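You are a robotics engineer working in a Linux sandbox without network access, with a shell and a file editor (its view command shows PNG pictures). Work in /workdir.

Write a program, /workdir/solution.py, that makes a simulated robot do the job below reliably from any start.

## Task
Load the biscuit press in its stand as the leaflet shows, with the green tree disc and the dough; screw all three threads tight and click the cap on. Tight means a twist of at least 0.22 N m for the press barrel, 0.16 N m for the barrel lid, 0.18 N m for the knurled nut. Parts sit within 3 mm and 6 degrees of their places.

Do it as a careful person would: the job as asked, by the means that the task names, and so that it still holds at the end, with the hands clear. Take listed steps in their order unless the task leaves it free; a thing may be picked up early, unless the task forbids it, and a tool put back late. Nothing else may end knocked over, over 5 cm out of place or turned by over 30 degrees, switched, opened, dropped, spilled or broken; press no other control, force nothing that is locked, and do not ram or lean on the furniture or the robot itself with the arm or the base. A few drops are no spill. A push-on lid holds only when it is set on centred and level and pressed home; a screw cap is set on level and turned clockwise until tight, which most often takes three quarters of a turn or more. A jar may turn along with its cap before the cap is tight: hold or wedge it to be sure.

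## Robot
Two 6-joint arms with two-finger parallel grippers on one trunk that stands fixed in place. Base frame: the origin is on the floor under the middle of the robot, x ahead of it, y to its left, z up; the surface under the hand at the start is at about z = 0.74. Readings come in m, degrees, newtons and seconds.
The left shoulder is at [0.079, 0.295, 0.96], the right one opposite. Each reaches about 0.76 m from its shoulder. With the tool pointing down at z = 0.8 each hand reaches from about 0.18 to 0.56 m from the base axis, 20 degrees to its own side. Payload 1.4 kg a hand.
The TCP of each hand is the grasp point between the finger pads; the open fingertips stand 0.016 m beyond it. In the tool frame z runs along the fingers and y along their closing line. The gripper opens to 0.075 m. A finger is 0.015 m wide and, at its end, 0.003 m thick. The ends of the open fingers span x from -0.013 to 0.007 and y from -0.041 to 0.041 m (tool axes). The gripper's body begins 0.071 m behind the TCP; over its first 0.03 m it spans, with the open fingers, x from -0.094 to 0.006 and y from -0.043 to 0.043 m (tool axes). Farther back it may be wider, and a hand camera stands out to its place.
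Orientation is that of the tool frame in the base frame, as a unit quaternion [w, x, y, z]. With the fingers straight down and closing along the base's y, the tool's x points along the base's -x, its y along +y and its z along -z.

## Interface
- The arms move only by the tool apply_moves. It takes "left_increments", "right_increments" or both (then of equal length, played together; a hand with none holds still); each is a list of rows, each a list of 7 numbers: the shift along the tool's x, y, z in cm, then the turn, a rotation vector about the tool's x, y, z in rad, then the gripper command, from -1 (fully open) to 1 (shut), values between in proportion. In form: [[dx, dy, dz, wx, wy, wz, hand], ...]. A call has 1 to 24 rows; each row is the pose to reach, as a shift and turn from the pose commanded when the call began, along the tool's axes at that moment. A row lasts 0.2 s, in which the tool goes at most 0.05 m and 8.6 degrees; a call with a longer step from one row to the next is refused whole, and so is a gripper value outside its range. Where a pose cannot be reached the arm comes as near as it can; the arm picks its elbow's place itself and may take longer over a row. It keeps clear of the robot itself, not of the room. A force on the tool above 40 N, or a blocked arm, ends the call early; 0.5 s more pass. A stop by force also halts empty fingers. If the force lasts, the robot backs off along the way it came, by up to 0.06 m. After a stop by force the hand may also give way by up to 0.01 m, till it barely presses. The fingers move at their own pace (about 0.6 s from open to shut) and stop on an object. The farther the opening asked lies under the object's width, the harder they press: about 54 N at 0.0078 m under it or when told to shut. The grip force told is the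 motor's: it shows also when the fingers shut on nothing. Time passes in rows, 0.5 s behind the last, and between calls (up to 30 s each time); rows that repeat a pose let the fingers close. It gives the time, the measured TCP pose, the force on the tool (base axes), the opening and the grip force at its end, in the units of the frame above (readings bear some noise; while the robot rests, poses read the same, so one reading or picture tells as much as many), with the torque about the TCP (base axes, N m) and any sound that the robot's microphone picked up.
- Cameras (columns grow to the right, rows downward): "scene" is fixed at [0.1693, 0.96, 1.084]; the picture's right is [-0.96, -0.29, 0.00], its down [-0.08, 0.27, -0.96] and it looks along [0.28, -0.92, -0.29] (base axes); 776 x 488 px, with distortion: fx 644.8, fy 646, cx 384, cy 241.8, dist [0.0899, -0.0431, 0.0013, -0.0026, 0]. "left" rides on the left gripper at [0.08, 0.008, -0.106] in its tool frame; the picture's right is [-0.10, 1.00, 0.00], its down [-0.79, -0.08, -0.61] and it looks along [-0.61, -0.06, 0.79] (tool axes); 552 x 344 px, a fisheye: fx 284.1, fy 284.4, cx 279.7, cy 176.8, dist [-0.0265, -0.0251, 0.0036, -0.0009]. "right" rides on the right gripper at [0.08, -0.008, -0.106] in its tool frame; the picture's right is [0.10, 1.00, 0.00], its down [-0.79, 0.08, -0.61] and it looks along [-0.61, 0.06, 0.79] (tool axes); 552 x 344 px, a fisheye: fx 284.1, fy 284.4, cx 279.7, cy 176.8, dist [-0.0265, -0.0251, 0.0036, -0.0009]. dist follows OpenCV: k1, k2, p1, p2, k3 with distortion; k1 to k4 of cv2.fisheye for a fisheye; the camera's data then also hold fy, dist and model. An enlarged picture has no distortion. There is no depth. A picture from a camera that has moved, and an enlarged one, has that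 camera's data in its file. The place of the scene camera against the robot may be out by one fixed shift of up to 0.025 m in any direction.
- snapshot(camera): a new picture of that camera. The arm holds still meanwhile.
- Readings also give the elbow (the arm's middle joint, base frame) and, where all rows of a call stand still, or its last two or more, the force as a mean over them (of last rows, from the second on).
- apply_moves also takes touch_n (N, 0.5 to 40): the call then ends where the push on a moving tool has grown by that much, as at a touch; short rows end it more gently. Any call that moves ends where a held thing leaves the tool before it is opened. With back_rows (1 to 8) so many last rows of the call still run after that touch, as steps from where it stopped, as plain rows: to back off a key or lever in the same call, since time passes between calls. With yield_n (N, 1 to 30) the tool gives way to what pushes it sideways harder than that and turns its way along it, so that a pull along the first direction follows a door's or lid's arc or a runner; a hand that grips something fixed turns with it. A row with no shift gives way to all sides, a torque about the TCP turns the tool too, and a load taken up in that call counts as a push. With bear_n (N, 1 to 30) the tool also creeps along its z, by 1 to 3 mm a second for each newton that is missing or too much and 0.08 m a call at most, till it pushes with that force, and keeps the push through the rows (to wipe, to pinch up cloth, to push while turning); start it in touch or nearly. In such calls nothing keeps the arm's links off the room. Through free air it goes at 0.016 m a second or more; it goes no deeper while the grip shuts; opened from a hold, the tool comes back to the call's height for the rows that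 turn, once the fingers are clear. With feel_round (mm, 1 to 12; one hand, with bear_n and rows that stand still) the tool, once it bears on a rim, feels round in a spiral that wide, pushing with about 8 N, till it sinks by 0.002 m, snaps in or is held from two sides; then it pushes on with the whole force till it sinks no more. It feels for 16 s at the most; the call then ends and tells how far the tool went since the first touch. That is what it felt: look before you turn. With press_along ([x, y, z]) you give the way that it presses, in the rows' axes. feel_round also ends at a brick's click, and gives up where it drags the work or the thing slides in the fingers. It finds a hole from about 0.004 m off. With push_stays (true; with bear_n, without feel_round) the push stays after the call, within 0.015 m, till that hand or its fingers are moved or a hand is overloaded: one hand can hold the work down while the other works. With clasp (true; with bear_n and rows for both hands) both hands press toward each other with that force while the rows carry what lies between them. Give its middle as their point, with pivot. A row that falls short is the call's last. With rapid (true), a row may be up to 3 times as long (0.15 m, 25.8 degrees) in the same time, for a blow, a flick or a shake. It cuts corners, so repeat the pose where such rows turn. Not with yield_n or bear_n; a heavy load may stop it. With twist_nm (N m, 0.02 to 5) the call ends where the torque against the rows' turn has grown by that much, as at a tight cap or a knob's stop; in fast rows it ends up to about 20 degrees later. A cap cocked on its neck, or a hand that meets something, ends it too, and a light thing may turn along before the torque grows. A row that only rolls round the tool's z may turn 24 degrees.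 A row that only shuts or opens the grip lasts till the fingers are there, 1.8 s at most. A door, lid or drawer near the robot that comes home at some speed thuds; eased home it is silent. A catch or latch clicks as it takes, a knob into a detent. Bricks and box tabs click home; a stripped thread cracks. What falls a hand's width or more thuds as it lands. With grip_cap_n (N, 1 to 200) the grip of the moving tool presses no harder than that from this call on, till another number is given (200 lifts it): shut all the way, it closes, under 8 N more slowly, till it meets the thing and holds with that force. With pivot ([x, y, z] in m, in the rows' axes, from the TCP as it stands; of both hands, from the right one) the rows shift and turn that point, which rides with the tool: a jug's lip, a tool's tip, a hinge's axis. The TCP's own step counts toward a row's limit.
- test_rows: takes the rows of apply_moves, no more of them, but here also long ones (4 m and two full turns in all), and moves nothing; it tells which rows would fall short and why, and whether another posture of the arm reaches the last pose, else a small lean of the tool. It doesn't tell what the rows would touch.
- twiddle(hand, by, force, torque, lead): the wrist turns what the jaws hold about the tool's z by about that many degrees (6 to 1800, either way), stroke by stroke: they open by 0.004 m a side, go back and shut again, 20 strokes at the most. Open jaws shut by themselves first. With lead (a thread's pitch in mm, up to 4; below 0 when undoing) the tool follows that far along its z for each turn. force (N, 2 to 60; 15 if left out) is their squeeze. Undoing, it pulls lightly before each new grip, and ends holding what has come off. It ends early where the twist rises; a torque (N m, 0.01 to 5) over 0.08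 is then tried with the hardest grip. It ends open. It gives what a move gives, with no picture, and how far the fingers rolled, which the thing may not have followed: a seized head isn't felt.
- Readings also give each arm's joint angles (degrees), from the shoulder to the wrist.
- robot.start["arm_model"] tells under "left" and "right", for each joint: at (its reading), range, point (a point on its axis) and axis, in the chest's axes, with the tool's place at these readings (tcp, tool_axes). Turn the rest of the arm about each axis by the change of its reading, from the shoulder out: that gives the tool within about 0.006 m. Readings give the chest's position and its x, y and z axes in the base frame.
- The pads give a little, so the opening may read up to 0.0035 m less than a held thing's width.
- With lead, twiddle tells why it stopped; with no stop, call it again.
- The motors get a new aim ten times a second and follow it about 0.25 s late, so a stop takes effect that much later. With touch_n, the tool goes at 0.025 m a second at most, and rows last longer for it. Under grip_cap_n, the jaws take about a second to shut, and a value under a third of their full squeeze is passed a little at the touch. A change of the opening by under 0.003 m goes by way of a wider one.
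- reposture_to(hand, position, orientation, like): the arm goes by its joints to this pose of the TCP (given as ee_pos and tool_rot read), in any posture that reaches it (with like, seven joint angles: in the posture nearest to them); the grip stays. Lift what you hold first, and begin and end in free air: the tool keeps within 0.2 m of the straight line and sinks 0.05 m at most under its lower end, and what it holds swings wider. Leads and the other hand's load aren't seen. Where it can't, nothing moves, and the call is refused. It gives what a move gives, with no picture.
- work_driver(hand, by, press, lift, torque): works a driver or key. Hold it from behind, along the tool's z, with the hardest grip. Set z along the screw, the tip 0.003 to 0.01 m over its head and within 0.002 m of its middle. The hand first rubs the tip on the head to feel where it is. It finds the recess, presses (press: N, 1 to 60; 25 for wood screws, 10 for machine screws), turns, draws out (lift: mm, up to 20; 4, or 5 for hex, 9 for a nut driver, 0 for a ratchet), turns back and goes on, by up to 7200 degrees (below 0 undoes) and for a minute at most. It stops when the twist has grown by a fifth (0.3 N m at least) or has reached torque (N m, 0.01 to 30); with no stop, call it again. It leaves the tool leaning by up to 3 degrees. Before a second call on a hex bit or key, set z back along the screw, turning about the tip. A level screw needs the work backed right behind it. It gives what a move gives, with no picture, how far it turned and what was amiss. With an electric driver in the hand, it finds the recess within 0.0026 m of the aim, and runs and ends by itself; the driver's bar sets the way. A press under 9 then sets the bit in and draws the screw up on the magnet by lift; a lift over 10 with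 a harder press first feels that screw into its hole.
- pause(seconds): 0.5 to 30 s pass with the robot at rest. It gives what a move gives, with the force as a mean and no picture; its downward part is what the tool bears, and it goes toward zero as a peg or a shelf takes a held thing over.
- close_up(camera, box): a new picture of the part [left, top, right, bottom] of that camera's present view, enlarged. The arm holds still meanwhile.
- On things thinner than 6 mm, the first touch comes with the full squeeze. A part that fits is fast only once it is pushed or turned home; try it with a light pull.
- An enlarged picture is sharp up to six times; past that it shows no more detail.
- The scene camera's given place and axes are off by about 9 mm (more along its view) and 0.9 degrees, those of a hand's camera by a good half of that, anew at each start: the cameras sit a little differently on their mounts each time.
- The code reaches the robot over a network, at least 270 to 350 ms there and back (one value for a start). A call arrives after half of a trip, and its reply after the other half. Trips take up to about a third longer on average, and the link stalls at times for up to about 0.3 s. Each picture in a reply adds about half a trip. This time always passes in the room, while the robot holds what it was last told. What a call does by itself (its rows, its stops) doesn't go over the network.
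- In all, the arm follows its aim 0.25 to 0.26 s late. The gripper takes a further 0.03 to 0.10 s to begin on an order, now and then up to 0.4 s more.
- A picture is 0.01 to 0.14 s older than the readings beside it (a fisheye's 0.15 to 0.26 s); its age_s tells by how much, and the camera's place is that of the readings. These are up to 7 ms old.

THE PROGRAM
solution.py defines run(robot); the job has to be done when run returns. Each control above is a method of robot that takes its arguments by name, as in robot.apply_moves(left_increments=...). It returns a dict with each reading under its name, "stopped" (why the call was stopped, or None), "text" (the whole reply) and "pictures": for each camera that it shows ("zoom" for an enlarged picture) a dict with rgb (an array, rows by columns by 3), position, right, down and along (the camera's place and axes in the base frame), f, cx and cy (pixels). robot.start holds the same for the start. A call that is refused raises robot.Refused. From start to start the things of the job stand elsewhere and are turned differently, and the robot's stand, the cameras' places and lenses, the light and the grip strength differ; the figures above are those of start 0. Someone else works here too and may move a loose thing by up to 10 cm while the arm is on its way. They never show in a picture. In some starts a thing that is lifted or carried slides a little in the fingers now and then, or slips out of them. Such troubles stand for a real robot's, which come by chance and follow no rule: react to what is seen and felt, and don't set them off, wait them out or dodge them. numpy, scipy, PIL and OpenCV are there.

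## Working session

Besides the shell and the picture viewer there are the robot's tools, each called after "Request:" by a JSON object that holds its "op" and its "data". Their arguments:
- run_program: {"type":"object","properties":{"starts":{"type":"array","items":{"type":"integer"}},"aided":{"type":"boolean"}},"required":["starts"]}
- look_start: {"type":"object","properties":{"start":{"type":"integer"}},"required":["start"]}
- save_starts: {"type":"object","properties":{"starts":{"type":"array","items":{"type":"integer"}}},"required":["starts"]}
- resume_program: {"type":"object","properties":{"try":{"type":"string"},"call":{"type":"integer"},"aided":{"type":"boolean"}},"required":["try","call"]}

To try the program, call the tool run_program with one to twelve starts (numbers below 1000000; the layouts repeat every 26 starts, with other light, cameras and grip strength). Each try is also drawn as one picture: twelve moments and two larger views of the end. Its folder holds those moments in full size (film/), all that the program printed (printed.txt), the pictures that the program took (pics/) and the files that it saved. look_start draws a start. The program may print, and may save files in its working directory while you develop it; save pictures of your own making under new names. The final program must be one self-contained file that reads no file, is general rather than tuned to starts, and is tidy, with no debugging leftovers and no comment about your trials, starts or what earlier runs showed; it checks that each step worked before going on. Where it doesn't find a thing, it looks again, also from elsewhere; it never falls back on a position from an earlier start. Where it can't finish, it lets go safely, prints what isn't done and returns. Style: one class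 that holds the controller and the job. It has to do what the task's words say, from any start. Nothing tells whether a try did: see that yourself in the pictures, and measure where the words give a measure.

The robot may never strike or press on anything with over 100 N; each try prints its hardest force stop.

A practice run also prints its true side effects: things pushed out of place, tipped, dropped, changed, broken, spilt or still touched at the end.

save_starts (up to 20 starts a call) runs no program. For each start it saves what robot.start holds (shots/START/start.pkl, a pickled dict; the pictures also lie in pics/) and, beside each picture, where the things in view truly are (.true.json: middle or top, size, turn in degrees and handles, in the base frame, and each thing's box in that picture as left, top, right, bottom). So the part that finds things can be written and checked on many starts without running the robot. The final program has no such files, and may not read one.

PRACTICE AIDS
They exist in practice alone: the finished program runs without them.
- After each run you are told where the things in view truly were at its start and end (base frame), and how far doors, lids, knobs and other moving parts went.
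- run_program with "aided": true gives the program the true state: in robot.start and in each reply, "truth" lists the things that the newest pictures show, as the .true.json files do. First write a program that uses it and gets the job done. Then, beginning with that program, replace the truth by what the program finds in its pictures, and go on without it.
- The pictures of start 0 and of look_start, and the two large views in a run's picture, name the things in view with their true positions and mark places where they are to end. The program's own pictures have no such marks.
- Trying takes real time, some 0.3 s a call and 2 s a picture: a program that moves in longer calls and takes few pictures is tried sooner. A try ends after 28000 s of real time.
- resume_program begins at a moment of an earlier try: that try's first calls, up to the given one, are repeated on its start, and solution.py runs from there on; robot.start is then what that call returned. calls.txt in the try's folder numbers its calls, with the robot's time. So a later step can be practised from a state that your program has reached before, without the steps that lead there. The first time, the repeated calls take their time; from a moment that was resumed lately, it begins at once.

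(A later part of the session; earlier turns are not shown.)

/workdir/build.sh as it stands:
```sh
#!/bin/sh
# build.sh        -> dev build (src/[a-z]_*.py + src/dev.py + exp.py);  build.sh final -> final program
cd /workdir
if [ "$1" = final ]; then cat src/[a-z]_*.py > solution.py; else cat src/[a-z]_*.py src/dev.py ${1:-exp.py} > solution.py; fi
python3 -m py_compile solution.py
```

```bash
cd /workdir && cat src/i_handling.py
```

```text
    # ------------------------------------------------------------------- choosing and taking grips

    @staticmethod
    def grips(name, final):
        """Tool poses in a part's frame, by symmetry and kind of grip, and what each kind costs. Final
        grips can put the part in its place; the others only move it on the table."""
        spec = PARTS[name]
        pitches = np.array([35, 45, 25, 51, 54, 15, 56, 57.5, 58.5, 0, -15, -30, -45]) * DEG
        sides, outs = ((0, -13, 13, -26, 26), (0, -44)) if name == "bar" else ((0,), (0,))
        pitches, outs, shallows = (spec.pitches, (0,), (0,)) if final else (pitches, outs, (0, 4, 8))
        rank, side, out, shallow = grid(np.arange(len(pitches)), np.array(sides) * DEG, np.array(outs) * MM,
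                                        np.array(shallows) * MM)
        kinds = shift(out, 0, 0) @ grip_pose(side, pitches[rank], spec.grip) @ rise(-shallow)
        symmetries = turn(Z, np.arange(0, 6.2, spec.period))
        if name == "dough":
            symmetries = np.r_[symmetries, symmetries @ rise(HEIGHT[name]) @ turn(X, np.pi)]
        balls, solids = hand_balls(spec.opening), [(np.eye(4), solid) for solid in SOLIDS[name]]
        fits = clearance(carried(kinds, balls), balls[:, 3], solids)[:, 1:].min(1) > MM
        return symmetries[:, None] @ kinds[fits], (0.3 * rank + np.abs(side) - 40 * out + 700 * shallow)[fits]

    def rate(self, hand, opening, solids, stages):
        """How cramped each grip is over some stages; infinite where out of reach or in touch."""
        cost = np.zeros(stages[0].shape[:-2])
        for tools in stages:
            live = np.isfinite(cost)
            joints = self.joints_for(hand, tools[live])
            room = joint_room(joints)
            added = np.where(room > DEG, np.clip(1 - room / (20 * DEG), 0, 1) ** 2, np.inf)
            gaps = self.gaps(hand, joints[room > DEG], opening, solids)
            added[room > DEG] += np.where(gaps > 0, 2 * np.clip(1 - gaps / 0.025, 0, 1) ** 2, np.inf).sum(-1)
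            added += 8 * np.clip((50 * DEG - joints[:, 2]) / (30 * DEG), 0, 1) ** 2
            added += sum(2 * (np.abs(tools[live] - tool).max((1, 2), initial=0) < 0.1) for tool in self.missed)
            cost[live] += added + 0.1 * ((joints - JOINT_ZEROS)[:, 4:] ** 2).sum(1)
        return cost

    def plan(self, name, source, target=None):
        """The best hand and grips to take a part from one pose to another, by default to its place."""
        spec, best = PARTS[name], Record(cost=np.inf, elbow=0)
        grips, costs = self.grips(name, target is None)
        place = self.pose("stand") @ turn(Z, spec.yaw) @ rise(spec.gates[-1].end) if target is None else target
        hover = spec.gates[0].mouth - spec.gates[-1].end + 0.012 if target is None else 0.04
        for hand in HANDS:
            take, put = (self.rate(hand, spec.opening, self.solids([name]), [tools, backed_off(tools), lift @ tools])
                         for tools, lift in ((source @ grips, rise(0.04)), (rise(2 * MM) @ place @ grips, rise(hover))))
            cost = take.min(0) + put.min(0) + costs
            kind = cost.argmin()
            if cost[kind] < best.cost:
                best = Record(cost=cost[kind], hand=hand, take=grips[take[:, kind].argmin(), kind],
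                              put=grips[put[:, kind].argmin(), kind], target=target)
                best.elbow = self.joints_for(hand, source @ best.take)[2]
        return best

    def free_places(self, name):
        """Upright poses for a part on bare table with room around, in no order."""
        reach = int((RADIUS[name] + 0.02) / CELL)
        points = CELLS[cv2.erode(self.bare.astype(np.uint8), np.ones((2 * reach,) * 2)) > 0]
        nearest = np.minimum(*(norm((points - shoulder(hand))[:, :2], axis=1) for hand in HANDS))
        room = clearance(points[:, None], 0, self.solids([name]))[:, 1:].min(1)
        points = self.random.permutation(points[(nearest > 0.25) & (nearest < 0.55) & (room > 0.07)])
        return shift(*points.T) @ turn(Z, self.random.uniform(0, 2 * np.pi, len(points)))

    def plan_stopover(self, name):
        """A plan to set a part down where it can be gripped anew for its place."""
        best, found = Record(cost=np.inf), 0
        for place in self.free_places(name)[:60]:
            onward = self.plan(name, place).cost
            if onward < best.cost:
                plan = self.plan(name, self.pose(name), place)
                plan.cost += onward
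                found += plan.cost < np.inf
                best = min(best, plan, key=lambda option: option.cost)
            if found > 5:
                break
        return best

    def plan_drag(self, name):
        """A plan to slide a flat part over the table, to where there is room and reach to grip it."""
        pose, solids, best = self.pose(name), self.solids([name]), Record(cost=np.inf, elbow=0)
        if self.height(name) > 3 * MM or lean(pose) > 10 * DEG:
            return best
        azimuth, pitch, roll = grid(np.arange(0, 360, 10) * DEG, np.arange(-30, 61, 10) * DEG,
                                    np.array([-90, 0, 90]) * DEG)
        touches = (rise(DRAG_HEIGHTS[name]) @ turn(Z, azimuth) @ turn(Y, np.pi - pitch) @ turn(Z, roll)
                   @ rise(-FINGER[-1, 0] * MM))
        starts = {hand: self.rate(hand, 0, solids, [pose @ touches, backed_off(pose @ touches)]) for hand in HANDS}
        rim, grips = apply(pose, MESHES[name].edges[::7, 0]), self.grips(name, False)[0][:, ::3]
        for length, direction in product((0.04, 0.07), np.arange(0, 360, 20) * DEG):
            ways = shift(*np.outer([np.cos(direction), np.sin(direction), 0], [length / 2, length]))
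            if (clearance(rim + ways[:, None, :3, 3], 0, solids)[:, 1:].min() < 5 * MM
                    or norm(CELLS[self.bare] - (ways[1] @ pose)[:3, 3], axis=1).min() > 0.015):
                continue
            onward = min(self.rate(hand, PARTS[name].opening, solids, [ways[1] @ pose @ grips]).min() for hand in HANDS)
            for hand in HANDS:
                k = np.argsort(starts[hand])[:30]
                half, whole = ways[:, None] @ pose @ touches[k]
                cost = 3 * onward + starts[hand][k] + self.rate(hand, 0, solids, [half, whole, backed_off(whole)])
                if cost.min() < best.cost:
                    best = Record(cost=cost.min(), hand=hand, touch=touches[k[cost.argmin()]], way=ways[1])
                    best.elbow = self.joints_for(hand, pose @ best.touch)[2]
        return best

    def drag(self, name, plan):
        """Slides a part with the shut fingertips. It has to be looked for afterwards."""
        hand = plan.hand
        self.park(OTHER[hand])
        self.set_jaws(hand, 0)
        self.go(hand, backed_off(self.pose(name) @ plan.touch))
        if self.confirm(hand, name):
            tool = self.pose(name) @ plan.touch
            self.glide(hand, rise(0.018) @ tool)
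            self.glide(hand, rise(-6 * MM) @ tool, 3 * MM)
            self.drive(hand, self.joints_for(hand, rise(np.array([-5, -3, -1]) * MM) @ tool), push=[1, 2, 3])
            self.glide(hand, plan.way @ tool, 5 * MM, push=3)
            self.glide(hand, rise(0.025) @ self.pose(hand))
            self.value[name] = plan.way @ self.pose(name)
            self.forget(name)
        self.let_go(hand)

    def pick(self, name, plan):
        hand, width = plan.hand, PARTS[name].width
        self.park(OTHER[hand])
        self.go(hand, backed_off(self.pose(name) @ plan.take))
        for _ in range(2):
            if not self.confirm(hand, name):
                raise RuntimeError(f"the {name} is not where it was")
            self.set_jaws(hand, PARTS[name].opening)
            self.glide(hand, backed_off(self.pose(name) @ plan.take, 0.3))
            if self.look(hand, [name]):
                break
            self.glide(hand, backed_off(self.pose(name) @ plan.take))
        self.glide(hand, backed_off(self.pose(name) @ plan.take, 0.2))
        self.settle(hand, hand, self.pose(name) @ plan.take, 1.6 * MM, 0.9)
        for _ in range(3) if name == "disc" else ():
            # The disc's lower half has to stay free, so the fingertips' height matters.
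            if not self.look(hand, [name]) or self.off(hand, self.pose(name) @ plan.take, 3) < 1.8 * MM:
                break
            self.settle(hand, hand, self.pose(name) @ plan.take, 1.7 * MM, 3)
        self.set_jaws(hand, 0, 4 if name == "dough" else 200)
        if abs(self.opening(hand) - width + MM) > 5 * MM and not (name == "bar" and self.opening(hand) > width / 2):
            self.missed.append(self.pose(name) @ plan.take)
            self.forget(name)
            raise RuntimeError(f"the fingers missed the {name}")
        miss = as_step(inv(self.pose(hand) @ PAD) @ self.pose(name) @ plan.take @ PAD) * [1, 0, 1, 0, 1, 0]
        self.assume(name, PAD @ as_pose(miss) @ inv(plan.put @ PAD), doubts(0.7, 1, 1, 1), hand)
        self.lift(name, 0.04)

    def on_press(self, name):
        return norm((self.pose(name) - self.pose("stand"))[:2, 3]) < 0.03

    def lift(self, name, least):
        """Raises a held part by at least so much, and clear of the press if it is on it."""
        way = max(least, (PARTS[name].gates[0].mouth + 0.025 - self.height(name)) * self.on_press(name))
        self.glide(self.parent[name], rise(way) @ self.pose(self.parent[name]), 8 * MM)

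    def check_hold(self, name):
        """Sees how a part sits in the fingers by now."""
        for doubt in (SLIDE, 3 * SLIDE):
            self.loosen(name, doubt)
            if self.look(self.parent[name], [name]):
                return

    def let_go(self, hand):
        self.set_jaws(hand, self.opening(hand) + 0.018)
        self.glide(hand, backed_off(self.pose(hand)))
        self.set_jaws(hand, FULL_OPENING)

    def set_down(self, name, place):
        hand = self.parent[name]
        self.go(hand, rise(0.04) @ place @ inv(self.value[name]))
        self.check_hold(name)
        self.glide(hand, rise(0.012) @ place @ inv(self.value[name]), trust=0.8)
        self.glide(hand, rise(-1.5 * MM) @ place @ inv(self.value[name]), 3 * MM)
        self.assume(name, place, doubts(4, 0.3, 0.1, 10))
        self.let_go(hand)

    def put_aside(self, hand):
        """Sets what a hand holds down on a free place nearby."""
        for name in self.held(hand):
            places = self.free_places(name)[:300]
            tools = places @ inv(self.value[name])
            cost = self.rate(hand, PARTS[name].opening, self.obstacles(hand), [rise(3 * MM) @ tools, backed_off(tools)])
            self.set_down(name, places[np.argmin(cost + 3 * norm((places - self.pose(name))[:, :3, 3], axis=1))])

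    def fetch(self, name):
        """Takes a part up with a grip that can put it in its place."""
        for _ in range(6):
            self.search()
            hand = HANDS[int(self.middle(name)[Y] < 0)]
            self.park(OTHER[hand])
            if self.view(hand, self.middle(name), 0.3, 50, ignore=[name]):
                self.confirm(hand, name)
                self.scan(hand)
            if self.missing():
                continue
            plan = self.plan(name, self.pose(name))
            if plan.elbow < STRETCHED:
                plan = min(plan, self.plan_stopover(name), key=lambda option: option.cost)
            if plan.elbow < STRETCHED and name in DRAG_HEIGHTS:
                slide = self.plan_drag(name)
                if slide.elbow > plan.elbow + 5 * DEG:
                    self.drag(name, slide)
                    continue
            if plan.cost == np.inf:
                break
            self.pick(name, plan)
            if plan.target is None:
                return
            self.set_down(name, plan.target)
        raise RuntimeError(f"no grip on the {name} can bring it to its place")
```

```bash
cd /workdir && cat src/j_job.py
```

```text
    # ------------------------------------------------------------------- putting parts in place

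    def watch(self, hand, point, elevation=25):
        """Sets a hand's camera to see a point from the side while the other hand works there."""
        views = self.viewpoints(hand, point, [0.3, 0.36, 0.42, 0.48], [8, 18, 28, 40, 55], self.mounted())
        working = heading(self.pose(OTHER[hand])[:, Z])
        cost = (np.cos(views.azimuth - working) ** 2 + np.abs(views.elevation - elevation * DEG) + views.blocked
                + 4 * np.abs(views.distance - 0.37) + self.random.uniform(0, 0.2, len(views.joints)))
        return any(self.travel(hand, views.joints[k]) for k in np.argsort(cost)[:3])

    def height(self, name):
        return self.pose(name)[Z, 3] - self.pose("stand")[Z, 3]

    def above(self, gate, height, name):
        """The pose of a held part on the axis of a gate, this high above the table. It is upright, but where
        there is room and the arm would be stretched, it tips a little."""
        axis, stand, hold = self.pose(gate.guide), self.pose("stand"), self.value[name]
        point = apply(axis, [0, 0, (height - self.height(gate.guide)) / axis[Z, Z]])
        room = height > gate.mouth + 0.02 or (name in ("bar", "nut") and gate.guide == "plunger")
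        tools = (shift(*point) @ turn(Z, heading(stand[:, X]) + PARTS[name].yaw) @ inv(hold)
                 @ PAD @ turn(Y, -np.arange(9 if room else 1) * DEG) @ inv(PAD))
        return tools[np.minimum(self.joints_for(self.parent[name], tools)[:, 2], 48 * DEG).argmax()] @ hold

    def inspect(self, name, guide, hands):
        """Looks at a part and its guide, and counts the cameras that saw both."""
        count = 0
        for hand in hands:
            names = list(dict.fromkeys(["stand", guide, name]))
            seen = self.look(hand, names, self.pose(name)[:3, 3], 0.09)
            count += name in seen and len(seen) > 1
        return count

    def lowest(self, name):
        """How low a held part may go before the fingertips come near the rim of what takes it."""
        tips = apply(inv(self.value[name]), np.array([[FINGER_FRONT, 0, FINGER[-1, 0]]]) * MM)
        rim = PARTS[name].gates[0]
        return 0 if rim.guide == "plunger" else rim.mouth + {"dough": 4, "disc": 0}.get(name, 2) * MM - tips[0, Z]

    def align(self, name, gate, aside):
        """Lines a held part up just above a gate, but for an offset."""
        hand, rounds = self.parent[name], 0
        # Seen along the fingers, the squeezed dough is out of shape.
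        cameras = [OTHER[hand]] if name == "dough" else [hand, OTHER[hand]]
        for tried in range(8):
            if self.inspect(name, gate.guide, cameras) < (1 if tried else len(cameras)):
                self.loosen(name, SLIDE)
                self.loosen("stand", doubts(15, 0, 0, 4) * (tried - rounds))
                self.watch(OTHER[hand], self.pose(name)[:3, 3])
                self.look(OTHER[hand], ["stand"], self.middle("stand"), 0.17)
                continue
            goal = shift(*aside, 0) @ self.above(gate, max(gate.mouth + 3 * MM, self.lowest(name)), name)
            if self.off(name, goal) < (1 + 0.2 * rounds) * MM or rounds > 3:
                return
            self.settle(hand, name, goal)
            rounds += 1
        raise RuntimeError(f"the {name} was not seen over its place")

    def lower(self, name, gate):
        """Lowers a held part through a gate, bit by bit, rubbing round where it catches; true if it ends
        deep enough and on the axis."""
        hand, end = self.parent[name], max(gate.end, self.lowest(name))
        hold = inv(self.above(gate, self.height(name), name)) @ self.pose(hand)
        angles, radii = np.arange(14) * np.pi / 4, np.r_[0, 0.5, [1] * 10, 0.5, 0]
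        for height in steps(self.height(name), end, 0.012):
            if not self.glide(hand, self.above(gate, height, name) @ hold, 4 * MM):
                return False
            if self.height(name) > height + 2.5 * MM:
                rub = shift(*1.4 * MM * radii * [np.cos(angles), np.sin(angles)], -MM)
                tool = self.above(gate, self.height(name), name) @ hold
                self.drive(hand, self.joints_for(hand, rub @ tool), push=1.2 * radii)
            if self.height(name) > height + 3 * MM:
                return False
        if name == "disc":
            # Let go off the middle, it would tip on the ring's chamfer and jam.
            self.inspect(name, gate.guide, HANDS)
        return self.off(name, self.above(gate, end, name), 0) < {"disc": 1.8, "dough": 4}.get(name, 2.8) * MM

    def insert(self, name):
        hand, gates = self.parent[name], PARTS[name].gates
        self.go(hand, self.above(gates[0], gates[0].mouth + 0.025, name) @ inv(self.value[name]))
        self.watch(OTHER[hand], self.pose(name)[:3, 3] - [0, 0, 0.02])
        self.loosen(name, SLIDE)
        self.snapped = False
        for gate in gates:
            for tried in range(4):
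                self.align(name, gate, self.random.normal(0, 0.4 * MM * tried, 2))
                if self.lower(name, gate):
                    break
                self.glide(hand, rise(gate.mouth + 9 * MM - self.height(name)) @ self.pose(hand), 6 * MM)
                self.loosen(name, SLIDE / 2)
                self.loosen((hand, "play"), np.full(6, BACKLASH))
            else:
                raise RuntimeError(f"the {name} catches on the {gate.guide}")

    def orbit(self, hand, tool, angles, lead=0):
        """Joint readings that swing the tool from a pose round the press, sinking with a thread."""
        axis = shift(*self.pose("stand")[:3, 3])
        return self.joints_for(hand, rise(angles / (2 * np.pi) * lead) @ axis @ turn(Z, angles) @ inv(axis) @ tool)

    def swing_room(self, hand, tool, opening):
        """The least and the greatest angle by which the tool can swing from a pose round the press."""
        angles = np.arange(-100, 101, 5) * DEG
        joints = self.orbit(hand, tool, angles)
        gaps = self.gaps(hand, joints, opening, self.obstacles(hand, self.mounted()[1:])).min(-1)
        shut = angles[(joint_room(joints) < 3 * DEG) | (gaps < 0.012) | (np.abs(np.cos(joints[:, 4])) > 0.72)]
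        free = (angles > shut[shut < 0].max(initial=-np.pi)) & (angles < shut[shut > 0].min(initial=np.pi))
        free &= joints[:, 2] > min(STRETCHED, joints[free, 2].max() - 14 * DEG)
        return angles[free].min(), angles[free].max()

    def swung(self, hand, tool):
        return wrap(heading(self.pose(hand)[:, Y]) - heading(tool[:, Y]))

    def twist(self, hand):
        """The torque that resists a clockwise turn round the press."""
        lever = (self.pose(hand) - self.pose("stand"))[:3, 3]
        return self.reply[hand + "_ft_torque"][Z] + np.cross(lever, self.reply[hand + "_force"])[Z]

    def regrip(self, hand, tool, angle, width):
        """Lets go of a part on the press, swings back by the fingers and grips it again."""
        self.set_jaws(hand, width + 0.014)
        angles = steps(self.swung(hand, tool), angle, 7.3 * DEG)
        arch = rise(np.minimum(np.arange(len(angles))[::-1], 3) * MM)
        path = self.orbit(hand, arch @ tool, angles)
        self.drive(hand, eased(np.r_[[self.arms[hand].joints], path]), 0.4)
        self.settle(hand, hand, self.true_frames(hand, path[-1])[6], 3.2 * MM, 1)
        self.set_jaws(hand, 0)
        if abs(self.opening(hand) - width + MM) > 5 * MM:
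            raise RuntimeError("the fingers lost their hold on the press")

    def screw(self, name):
        """Turns a part clockwise, stroke by stroke, until it is down and the twist is ample."""
        hand, spec = self.parent[name], PARTS[name]
        azimuth, pitch = heading(self.pose(hand)[:, Z]), np.pi - lean(self.pose(hand))
        height, width, left = spec.grip + MM, spec.width, (spec.gates[-1].end - spec.seat) / spec.lead * 2 * np.pi
        tool, idle, push, down = self.pose(hand), [0.1], 5, False
        self.assume(name, rise(spec.gates[-1].end), doubts(0.7, 0.7, 1), "stand")
        for stroke in range(40):
            if stroke and name == "lid":
                pitch, height, width = 59 * DEG, -MM, 54.7 * MM  # its neck would slip, its rim does not
            if stroke:
                tool = shift(*self.pose("stand")[:3, 3]) @ grip_pose(azimuth, pitch, self.height(name) + height)
            end, start = self.swing_room(hand, tool, width + 0.014)
            if stroke:
                self.regrip(hand, tool, min(start, (start + end) / 2 + 15 * DEG) if down else start, width)
            if not down:
                way = 120 * DEG if left < 100 * DEG else min(120 * DEG, left - 45 * DEG)
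                turned, free = self.stroke(hand, name, tool, min(self.swung(hand, tool) - end, way), left, idle)
                left -= turned
                if not free or stroke % 2:
                    self.look(OTHER[hand], ["stand", name], self.middle("barrel"), 0.115)
                down = not free and self.height(name) < spec.seat + 1.5 * MM
            if down and self.swung(hand, tool) - end > min(24 * DEG, (start - end) / 2):
                if self.tighten(hand, tool, end, np.median(idle), push):
                    return
                push, down = push + 2, False
            if push > 13:
                break
        raise RuntimeError(f"the {name} does not come tight")

    def stroke(self, hand, name, tool, way, left, idle):
        """Turns a part with a light push, slowly where little of its thread is left. Gives the angle and
        whether it turned freely; if so, the twist is added to those of idle turning."""
        spec, start = PARTS[name], self.swung(hand, tool)
        angles = steps(start, start - max(way, 5 * DEG), (4 if left < 100 * DEG else 7.3) * DEG)
        path = self.orbit(hand, rise(-start / (2 * np.pi) * spec.lead) @ tool, angles, spec.lead)
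        free = self.drive(hand, path, push=np.minimum(1.5 * np.arange(1, len(path) + 1), 3), twist_nm=0.2)
        turned = start - self.swung(hand, tool)
        if free:
            idle.append(self.twist(hand))
            self.drive(hand, path[[-1, -1]], push=[1, -0.5])
        self.value[name] = self.value[name] @ rise(max(-turned / (2 * np.pi) * spec.lead, spec.seat - self.height(name)))
        self.loosen(name, doubts(0.3, 0.5, 0.5))
        self.loosen("stand", doubts(0.7, 0, 0, 1 if free else 4))
        return turned, free

    def tighten(self, hand, tool, end, idle, push):
        """Winds the twist up in small steps, well past that of idle turning; false if the part still turns."""
        start = self.swung(hand, tool)
        for count, angle in enumerate(steps(start, max(end, start - 24 * DEG), 2.1 * DEG)):
            pushes = np.minimum(push, [2.5 + 5 * count, 5 + 5 * count])
            self.drive(hand, self.orbit(hand, tool, angle + np.array([DEG, 0])), push=pushes)
            if self.twist(hand) > idle + 0.42:
                break
        tight = self.twist(hand) > idle + 0.32
        back = np.linspace(angle, self.swung(hand, tool), 4)
        self.drive(hand, self.orbit(hand, tool, back[[1, 2, 3, 3]]), push=np.array([1, 0.7, 0.3, -0.1]) * push)
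        self.loosen("stand", doubts(1.5, 0, 0, 4))
        return tight

    def steady(self, hand):
        """Grips the rod just above the nut, so that a push on the cap does not squash the dough."""
        azimuth, pitch = grid(np.arange(0, 360, 6) * DEG, np.array([56, 64, 72, 80, 88]) * DEG)
        grips = grip_pose(azimuth, pitch, 0.143)
        tools = self.pose("stand") @ grips
        cost = self.rate(hand, 0.024, self.obstacles(hand, ["plunger", "nut", "lid"]), [tools, tools @ rise(-0.05)])
        if cost.min() == np.inf:
            return False
        self.set_jaws(hand, 0.024)
        if not self.travel(hand, self.joints_for(hand, tools[cost.argmin()] @ rise(-0.05))):
            return False
        self.look(hand, ["plunger", "lid", "nut"], self.middle("nut"), 0.07)
        self.glide(hand, rise(5 * MM) @ self.pose("stand") @ grips[cost.argmin()])
        self.settle(hand, hand, self.pose("stand") @ grips[cost.argmin()])
        self.glide(hand, rise(-6 * MM) @ self.pose("stand") @ grips[cost.argmin()], 3 * MM)
        self.set_jaws(hand, 0)
        return True

    def click(self, name):
        """Presses a part down ever harder until it snaps on."""
        hand = self.parent[name]
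        self.steady(OTHER[hand])
        tool = self.pose(hand)
        for push in range(3, 22, 3):
            tool[Z, 3] = self.pose(hand)[Z, 3]
            self.drive(hand, self.joints_for(hand, np.array([tool] * 3)), push=push - np.arange(3)[::-1])
            if self.snapped:
                break
        self.drive(hand, self.joints_for(hand, np.array([tool] * 3)), push=np.linspace(push, 0, 4)[1:])
        if not self.snapped:
            raise RuntimeError(f"the {name} did not click")

    def sits(self, name, height):
        """Whether a part is seen on the press at this height. If not, it counts as loose again."""
        place = rise(height) @ turn(Z, PARTS[name].yaw)
        for tried in range(3):
            for hand in HANDS if tried else ():
                self.watch(hand, apply(self.pose("stand") @ place, [0, 0, HEIGHT[name] / 2]), 25 + 20 * (height < 0.02))
            self.assume(name, place, doubts(0.8, 1.5, 1.5, 3) * (1 + tried), "stand")
            seen = any([name in self.look(hand, self.mounted(), self.middle(name), 0.1) for hand in HANDS])
            miss = np.abs(as_step(inv(place) @ self.value[name]))
            if seen and (miss < doubts(4, 2.7, 5, 4.5 if name == "bar" else 180)).all():
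                return True
        self.attach(name, None, doubts(1, 1, 1))
        if not seen:
            self.forget(name)
        return False

    def mount(self, name):
        """One attempt to bring a part to its place and make it fast."""
        spec = PARTS[name]
        if self.parent.get(name) not in HANDS:
            self.fetch(name)
        hand = self.parent[name]
        self.insert(name)
        if spec.lead:
            self.screw(name)
        if name == "cap":
            self.click(name)
        self.attach(name, "stand", doubts(1, 1.5, 1))
        self.let_go(hand)
        self.withdraw()
        if not self.sits(name, spec.seat):
            if not spec.lead and name != "cap":
                raise RuntimeError(f"the {name} has not settled in its place")
            print(f"The {name} was felt to be fast, but it is not seen in its place.")
            self.assume(name, rise(spec.seat), doubts(1, 1.5, 1), "stand")

    def withdraw(self):
        """Brings both hands away from the work, the upper one first; a part that is held stays in the hand."""
        for hand in sorted(HANDS, key=lambda side: -self.pose(side)[Z, 3]):
            if self.held(hand):
                self.lift(self.held(hand)[0], 0)
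            elif self.arms[hand].jaw > -1:
                self.let_go(hand)

    def step(self, name):
        """Mounts a part, starting over from wherever it is after a mishap."""
        spec, self.missed = PARTS[name], []
        for _ in range(7):
            try:
                return self.mount(name)
            except (RuntimeError, ValueError, self.robot.Refused) as trouble:
                if name in self.mounted():
                    raise
                print(f"Trying again: {trouble}.")
                self.retire()
                if name in self.value and name not in self.things and self.on_press(name):
                    if self.sits(name, spec.gates[-1].end if spec.lead else spec.seat):
                        if not spec.lead and name != "cap":
                            return
                        self.attach(name, None, doubts(1, 1, 1))
        raise RuntimeError(f"the {name} could not be put in its place")

    def retire(self):
        """Sets down whatever is still held and brings both hands clear."""
        self.withdraw()
        for hand in sorted(HANDS, key=self.held):
            self.put_aside(hand)
            self.park(hand)

    def load(self):
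        undone = list(PARTS)
        try:
            self.survey()
            while undone:
                self.step(undone[0])
                undone.pop(0)
        except Exception as trouble:
            print(f"Stopped: {trouble}. Not done: {', '.join(undone)}.")
        else:
            print("The press is loaded, its three threads are tight and the cap has clicked on.")
        try:
            self.retire()
        except Exception as trouble:
            print(f"The hands could not be cleared: {trouble}.")


def run(robot):
    PressLoader(robot).load()
```

```bash
cd /workdir && df -h . | tail -1 && du -sh runs && du -sh runs/046_* && cat src/dev.py && cat exp.py && cat lz && ./build.sh
```

```text
/dev/vda        252G  5.0G   77G   7% /
3.5G	runs
153M	runs/046_start129
135M	runs/046_start87
154M	runs/046_start93


# ======================= development only =======================
import sys, time, pickle, traceback, os, glob
np.set_printoptions(suppress=True, linewidth=220, precision=2)
TRUE = {'filling stand': 'stand', 'disc ring': 'ring', 'tree disc': 'disc', 'chilled dough roll': 'dough', 'press plunger': 'plunger',
        'finger bar': 'bar', 'press barrel': 'barrel', 'barrel lid': 'lid', 'knurled nut': 'nut', 'push cap': 'cap', 'heart disc': 'heart',
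        'star disc': 'star', 'dough coaster': 'coaster', 'biscuit press leaflet': 'leaflet'}
U = np.r_[[1e3] * 3, [1 / DEG] * 3]
def true_pose(t):
    n = TRUE[t['name']]
    return shift(*t['centre']) @ turn(Z, t['yaw'] * DEG) @ turn(Y, t['tilt'] * DEG) @ rise(-HEIGHT[n] / 2)

class Spy:
    def __init__(s, robot):
        s.r = robot; s.start = robot.start; s.Refused = robot.Refused; s.n = 0; s.truth = {}; s.rows = []; s.real = 0; s.take(robot.start); s.pics = 0
    def take(s, r):
        for t in r.get('truth') or []:
            if t['name'] in TRUE: s.truth[TRUE[t['name']]] = t
    def __getattr__(s, name):
        def call(**kw):
            t0 = time.time(); r = getattr(s.r, name)(**kw); s.real += time.time() - t0; s.n += 1; s.last = r; s.take(r); s.pics += name == 'close_up'
            extra = [l for l in r['text'].split('\n') if not l.startswith(('left_', 'right_', 'time:', 'chest ', 'stops so far', 'left joints allow', 'right joints allow'))]
            if name not in ('close_up', 'snapshot') and (extra or r['stopped']): print('   #%d' % s.n, name, '|'.join(extra), '' if not r['stopped'] or r['stopped'] in r['text'] else r['stopped'])
            return r
        return call

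class Dev(PressLoader):
    verbose = False
    def __init__(self, robot):
        os.makedirs('d', exist_ok=True)
        if robot.start.get('time', 1) == 0: super().__init__(Spy(robot))
        else: self.robot = Spy(robot); self.restore('/workdir/runs/%s/state_%s.pkl' % RESUME)
    def send(self, hand, aims, **o):
        q0 = self.arms[hand].joints; ok = super().send(hand, aims, **o); a = self.arms[hand]
        self.robot.rows.append(dict(n=self.robot.n, hand=hand, q0=q0, aims=solve_joints(hand, aims), q=a.joints, o=o, by=sys._getframe(2).f_code.co_name, reply={k: v for k, v in self.reply.items() if k not in ('text', 'pictures', 'truth')}))
        if self.verbose:
            print('   #%d' % self.robot.n, hand, len(aims), o, 'p', self.pose(hand)[:3, 3] * 1e3, 'lag', (aims[-1] - self.read_tool(hand))[:3, 3] * 1e3, 'F', self.reply[hand + '_force'], 'M', self.reply[hand + '_ft_torque'], 'w', self.opening(hand), self.reply[hand + '_grip_force'])
        return ok
    def picture(self, hand, box=None):
        n = self.robot.n; T = frames(hand, self.arms[hand].joints)[6]; self.pic = p = super().picture(hand, box); e = as_step(inv(T) @ frames(hand, self.arms[hand].joints)[6]) * U
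        if self.robot.n > n + 1: print('   #%d retook %d sway' % (n, self.robot.n - n - 1), e.round(1))
        return p
    def close_up(self, hand, box):
        shot = super().close_up(hand, box); shot.n = self.robot.n; shot.rgb = self.pic['rgb']; shot.tool = frames(hand, self.arms[hand].joints)[6]; return shot
    def match(self, shot, name, *a, **k):
        fit = super().match(shot, name, *a, **k); self.fit = fit; return fit
    def observe(self, shot, name, *a, **k):
        ok = super().observe(shot, name, *a, **k); f = self.fit; t = self.robot.truth.get(name)
        if not hasattr(shot, 'fits'): print('\n   #%d%s' % (shot.n, shot.hand[0]), end='')
        if f.score: print(' %s%s %.2f' % ('' if ok else 'MISS-', name, f.score) + ('/%.0f/%.1f' % (f.surprise, norm(f.step[:3]) * 1e3) if f.score else ''), end='')
        if not hasattr(shot, 'fits'): shot.fits = {}
        shot.fits[name] = dict(pose=f.pose, ok=ok, score=f.score, pixels=f.line.pixels, w=getattr(f, 'weights', np.zeros(len(f.line.pixels))))
        self.keep(shot)
        return ok
    def keep(self, shot):
        if not os.path.exists('d/%04d.png' % shot.n): cv2.imwrite('d/%04d.png' % shot.n, shot.rgb[..., ::-1])
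        pickle.dump(dict(hand=shot.hand, tool=shot.tool, focal=shot.focal, centre=shot.centre, fits=getattr(shot, 'fits', {}), camera=self.pose((shot.hand, 'camera')),
                         poses={n: self.pose(n) for n in self.things + list(HANDS)}, parent={n: self.parent[n] for n in self.things}, opening={h: self.opening(h) for h in HANDS}, truth=dict(self.robot.truth)), open('d/%04d.pkl' % shot.n, 'wb'))
    def overview(self, hand):
        v = super().overview(hand); n = self.robot.n; cv2.imwrite('d/w%04d.png' % n, self.robot.last['pictures'][hand]['rgb'][..., ::-1])
        pickle.dump(dict(hand=hand, tag='survey', lens={k: x for k, x in v.lens.items() if k != 'rgb'}, camera=v.camera, poses={k: self.pose(k) for k in HANDS}, joints={k: self.arms[k].joints for k in HANDS}, truth=dict(self.robot.truth)), open('d/w%04d.pkl' % n, 'wb'))
        print('   #%d wide %s' % (n, hand), *self.missing()); return v
    def pick(self, name, p):
        print('PICK', name, p.hand, 'cost %.1f pitch %.0f' % (p.cost, 180 - lean(p.put) / DEG), 'at', self.pose(name)[:3, 3] * 1e3, 'tilt %.0f' % (lean(self.pose(name)) / DEG), '' if p.target is None else 'VIA %s' % p.target[:2, 3])
        super().pick(name, p); print('   width', self.opening(p.hand), self.reply[p.hand + '_grip_force']); self.plan_used = p
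    def drag(self, name, p):
        print('DRAG', name, p.hand, 'cost %.1f pitch %.0f elbow %.0f' % (p.cost, 180 - lean(p.touch) / DEG, p.elbow / DEG), 'at', self.pose(name)[:3, 3] * 1e3, 'way', p.way[:2, 3] * 1e3); super().drag(name, p)
    def insert(self, name):
        self.save(name + '_held'); super().insert(name)
    def lower(self, name, gate):
        e = lambda: (self.pose(name) - self.above(gate, gate.end, name))[:3, 3] * 1e3; a = e(); ok = super().lower(name, gate)
        t = self.robot.truth; tr = (np.array(t[name]['centre']) - t['stand']['centre'])[:2] * 1e3 if name in t else ''
        print('LOWER', name, gate.guide, ok, a.round(1), 'true', tr, e().round(1), 'lean %.1f' % (lean(self.pose(name)) / DEG), 'grip', (as_step(inv(PAD) @ self.value[name] @ self.plan_used.put @ PAD) * U).round(1), self.reply[self.parent[name] + '_force']); return ok
    def drive(self, hand, path, *a, **k):
        y = heading(self.pose(hand)[:, Y]); z = self.pose(hand)[2, 3]; ok = super().drive(hand, path, *a, **k)
        if sys._getframe(1).f_code.co_name == 'settle': print(' s%.1f' % (norm((frames(hand, path[-1])[6] - self.read_tool(hand))[:3, 3]) * 1e3), end='')
        if 'push' in k: print('   #%d turn %.0f dz %.1f twist %.2f w %.1f top %.1f' % (self.robot.n, wrap(y - heading(self.pose(hand)[:, Y])) / DEG, (self.pose(hand)[2, 3] - z) * 1e3, self.twist(hand), self.opening(hand) * 1e3, self.height(self.mounted()[-1]) * 1e3), 'pad', ((self.pose(hand) @ PAD - self.pose('stand'))[:3, 3] * 1e3).round(1), self.reply[hand + '_force'])
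        return ok
    def sits(self, name, h):
        ok = super().sits(name, h); show(self, name); ok or print('DOES NOT SIT'); return ok
    def step(self, name):
        self.save(name); super().step(name)
    def save(self, tag):
        print('== checkpoint', tag, 'call', self.robot.n, 'time', self.reply['time'], 'real %.0f' % (time.time() - T0))
        pickle.dump((self.robot.n, {k: v for k, v in vars(self).items() if k not in ('robot', 'fit', 'pic')}), open('state_%s.pkl' % tag, 'wb'))
    def restore(self, path):
        self.robot.n, d = pickle.load(open(path, 'rb')); vars(self).update(d)
        fs = [f for f in sorted(glob.glob(os.path.dirname(path) + '/d/*.pkl')) if int(f[-8:-4]) <= self.robot.n]
        if fs: self.robot.truth = pickle.load(open(fs[-1], 'rb'))['truth']
    def from_truth(self):
        for n, t in self.robot.truth.items():
            if n not in self.things: self.assume(n, true_pose(t), doubts(5, 0.3, 0.1, 3 if n in ('stand', 'ring', 'bar') else .01))

_print = print
def print(*a, **k):
    if 'end' in k or 'file' in k: return _print(*a, **k)
    _print('\n' + ' '.join(map(str, a)), end='', flush=True)
def show(d, name):
    T = inv(d.pose('stand')) @ d.pose(name); t = d.robot.truth
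    print('>>', name, 'foot', (T[:3, 3] * 1e3).round(1), 'lean %.1f yaw %.1f' % (lean(T) / DEG, heading(T[:, X]) / DEG), 'stand', (d.pose('stand')[:2, 3] * 1e3).round(1), '%.1f' % (heading(d.pose('stand')[:, X]) / DEG),
          *(['TRUE', (np.array(t[name]['centre']) - [*t['stand']['centre'][:2], .74 + HEIGHT[name] / 2]) * 1e3, t[name]['yaw'], t[name]['tilt'], t['stand']['centre'][:2], t['stand']['yaw']] if name in t else []))
T0 = time.time()
def run(robot):
    global T0
    T0 = time.time(); out = sys.stdout; sys.stdout = open('log.txt', 'w', buffering=1); d = Dev(robot)
    try: experiment(d)
    except Exception: traceback.print_exc(file=sys.stdout); print(traceback.format_exc()[-500:], file=out)
    pickle.dump(d.robot.rows, open('rows.pkl', 'wb'))
    print('calls', d.robot.n, 'pics', d.robot.pics, 'real %.0f' % (time.time() - T0), 'in calls %.0f' % d.robot.real, getattr(d, 'verdict', ''), file=out); sys.stdout = out


def experiment(d):
    d.load()
#!/usr/bin/env python3
# lz run... : only what is unusual
import sys,re,glob
for pat in sys.argv[1:]:
  for run in sorted(glob.glob('/workdir/runs/'+pat+'*')):
    print('#####',run.split('/')[-1]);L=open(run+'/log.txt').read().split('\n');out='';tw=[]
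    for l in L:
        l=re.sub(r' +',' ',l).replace('[ ','[').strip()
        if m:=re.match(r'== checkpoint (\w+) call (\d+)',l):
            if '_' not in m[1]: print(out);out='%s@%s:'%(m[1],m[2])
        elif m:=re.match(r'(PICK|DRAG) \w+ (\w)\w+ cost (\S+) pitch (\S+)(.*)',l):
            out+=' %s %s c%s p%s%s%s'%(m[1][0],m[2],m[3],m[4],' VIA'*('VIA' in l),''.join(' tilt'+t for t in re.findall(r'tilt (\d\d+)',l)))
        elif m:=re.match(r'LOWER \w+ \w+ (\w+) \[.*?\] true (?:\[.*?\] )?(\[.*?\]) lean \S+ grip \[(.*?)\]',l):
            g=[float(x) for x in m[3].split()];out+=' %s%s'%('L' if m[1]=='True' else 'FAIL',m[2])+(' grip%s'%g if max(map(abs,g))>3 else '');tw=[]
        elif m:=re.search(r' turn (\S+) dz \S+ twist (\S+)',l):
            if abs(float(m[1]))>4: tw=[]
            else: tw.append(m[2].replace('0.','.'))
        elif l.startswith('>>'):
            if l.split()[1] in('barrel','lid','nut'): out+=' tw '+' '.join(tw)
            out+=' => '+re.search(r'foot (\[.*?\])',l)[1]
        elif re.match(r'#\d+[lr]\b',l):
            n=out.split('@')[0]
            if 'MISS-'+n+' ' in l: out+=' miss'+l.split()[0]
        elif l and not re.match(r'width|#\d+ wide (left|right)$',l) and 'torque grew' not in l and 'retook' not in l and (out or 'wide' not in l): out+=' {'+l.replace('; the commanded pose is now the measured one','').replace('apply_moves ','')[:110]+'}'
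    print(out)
```

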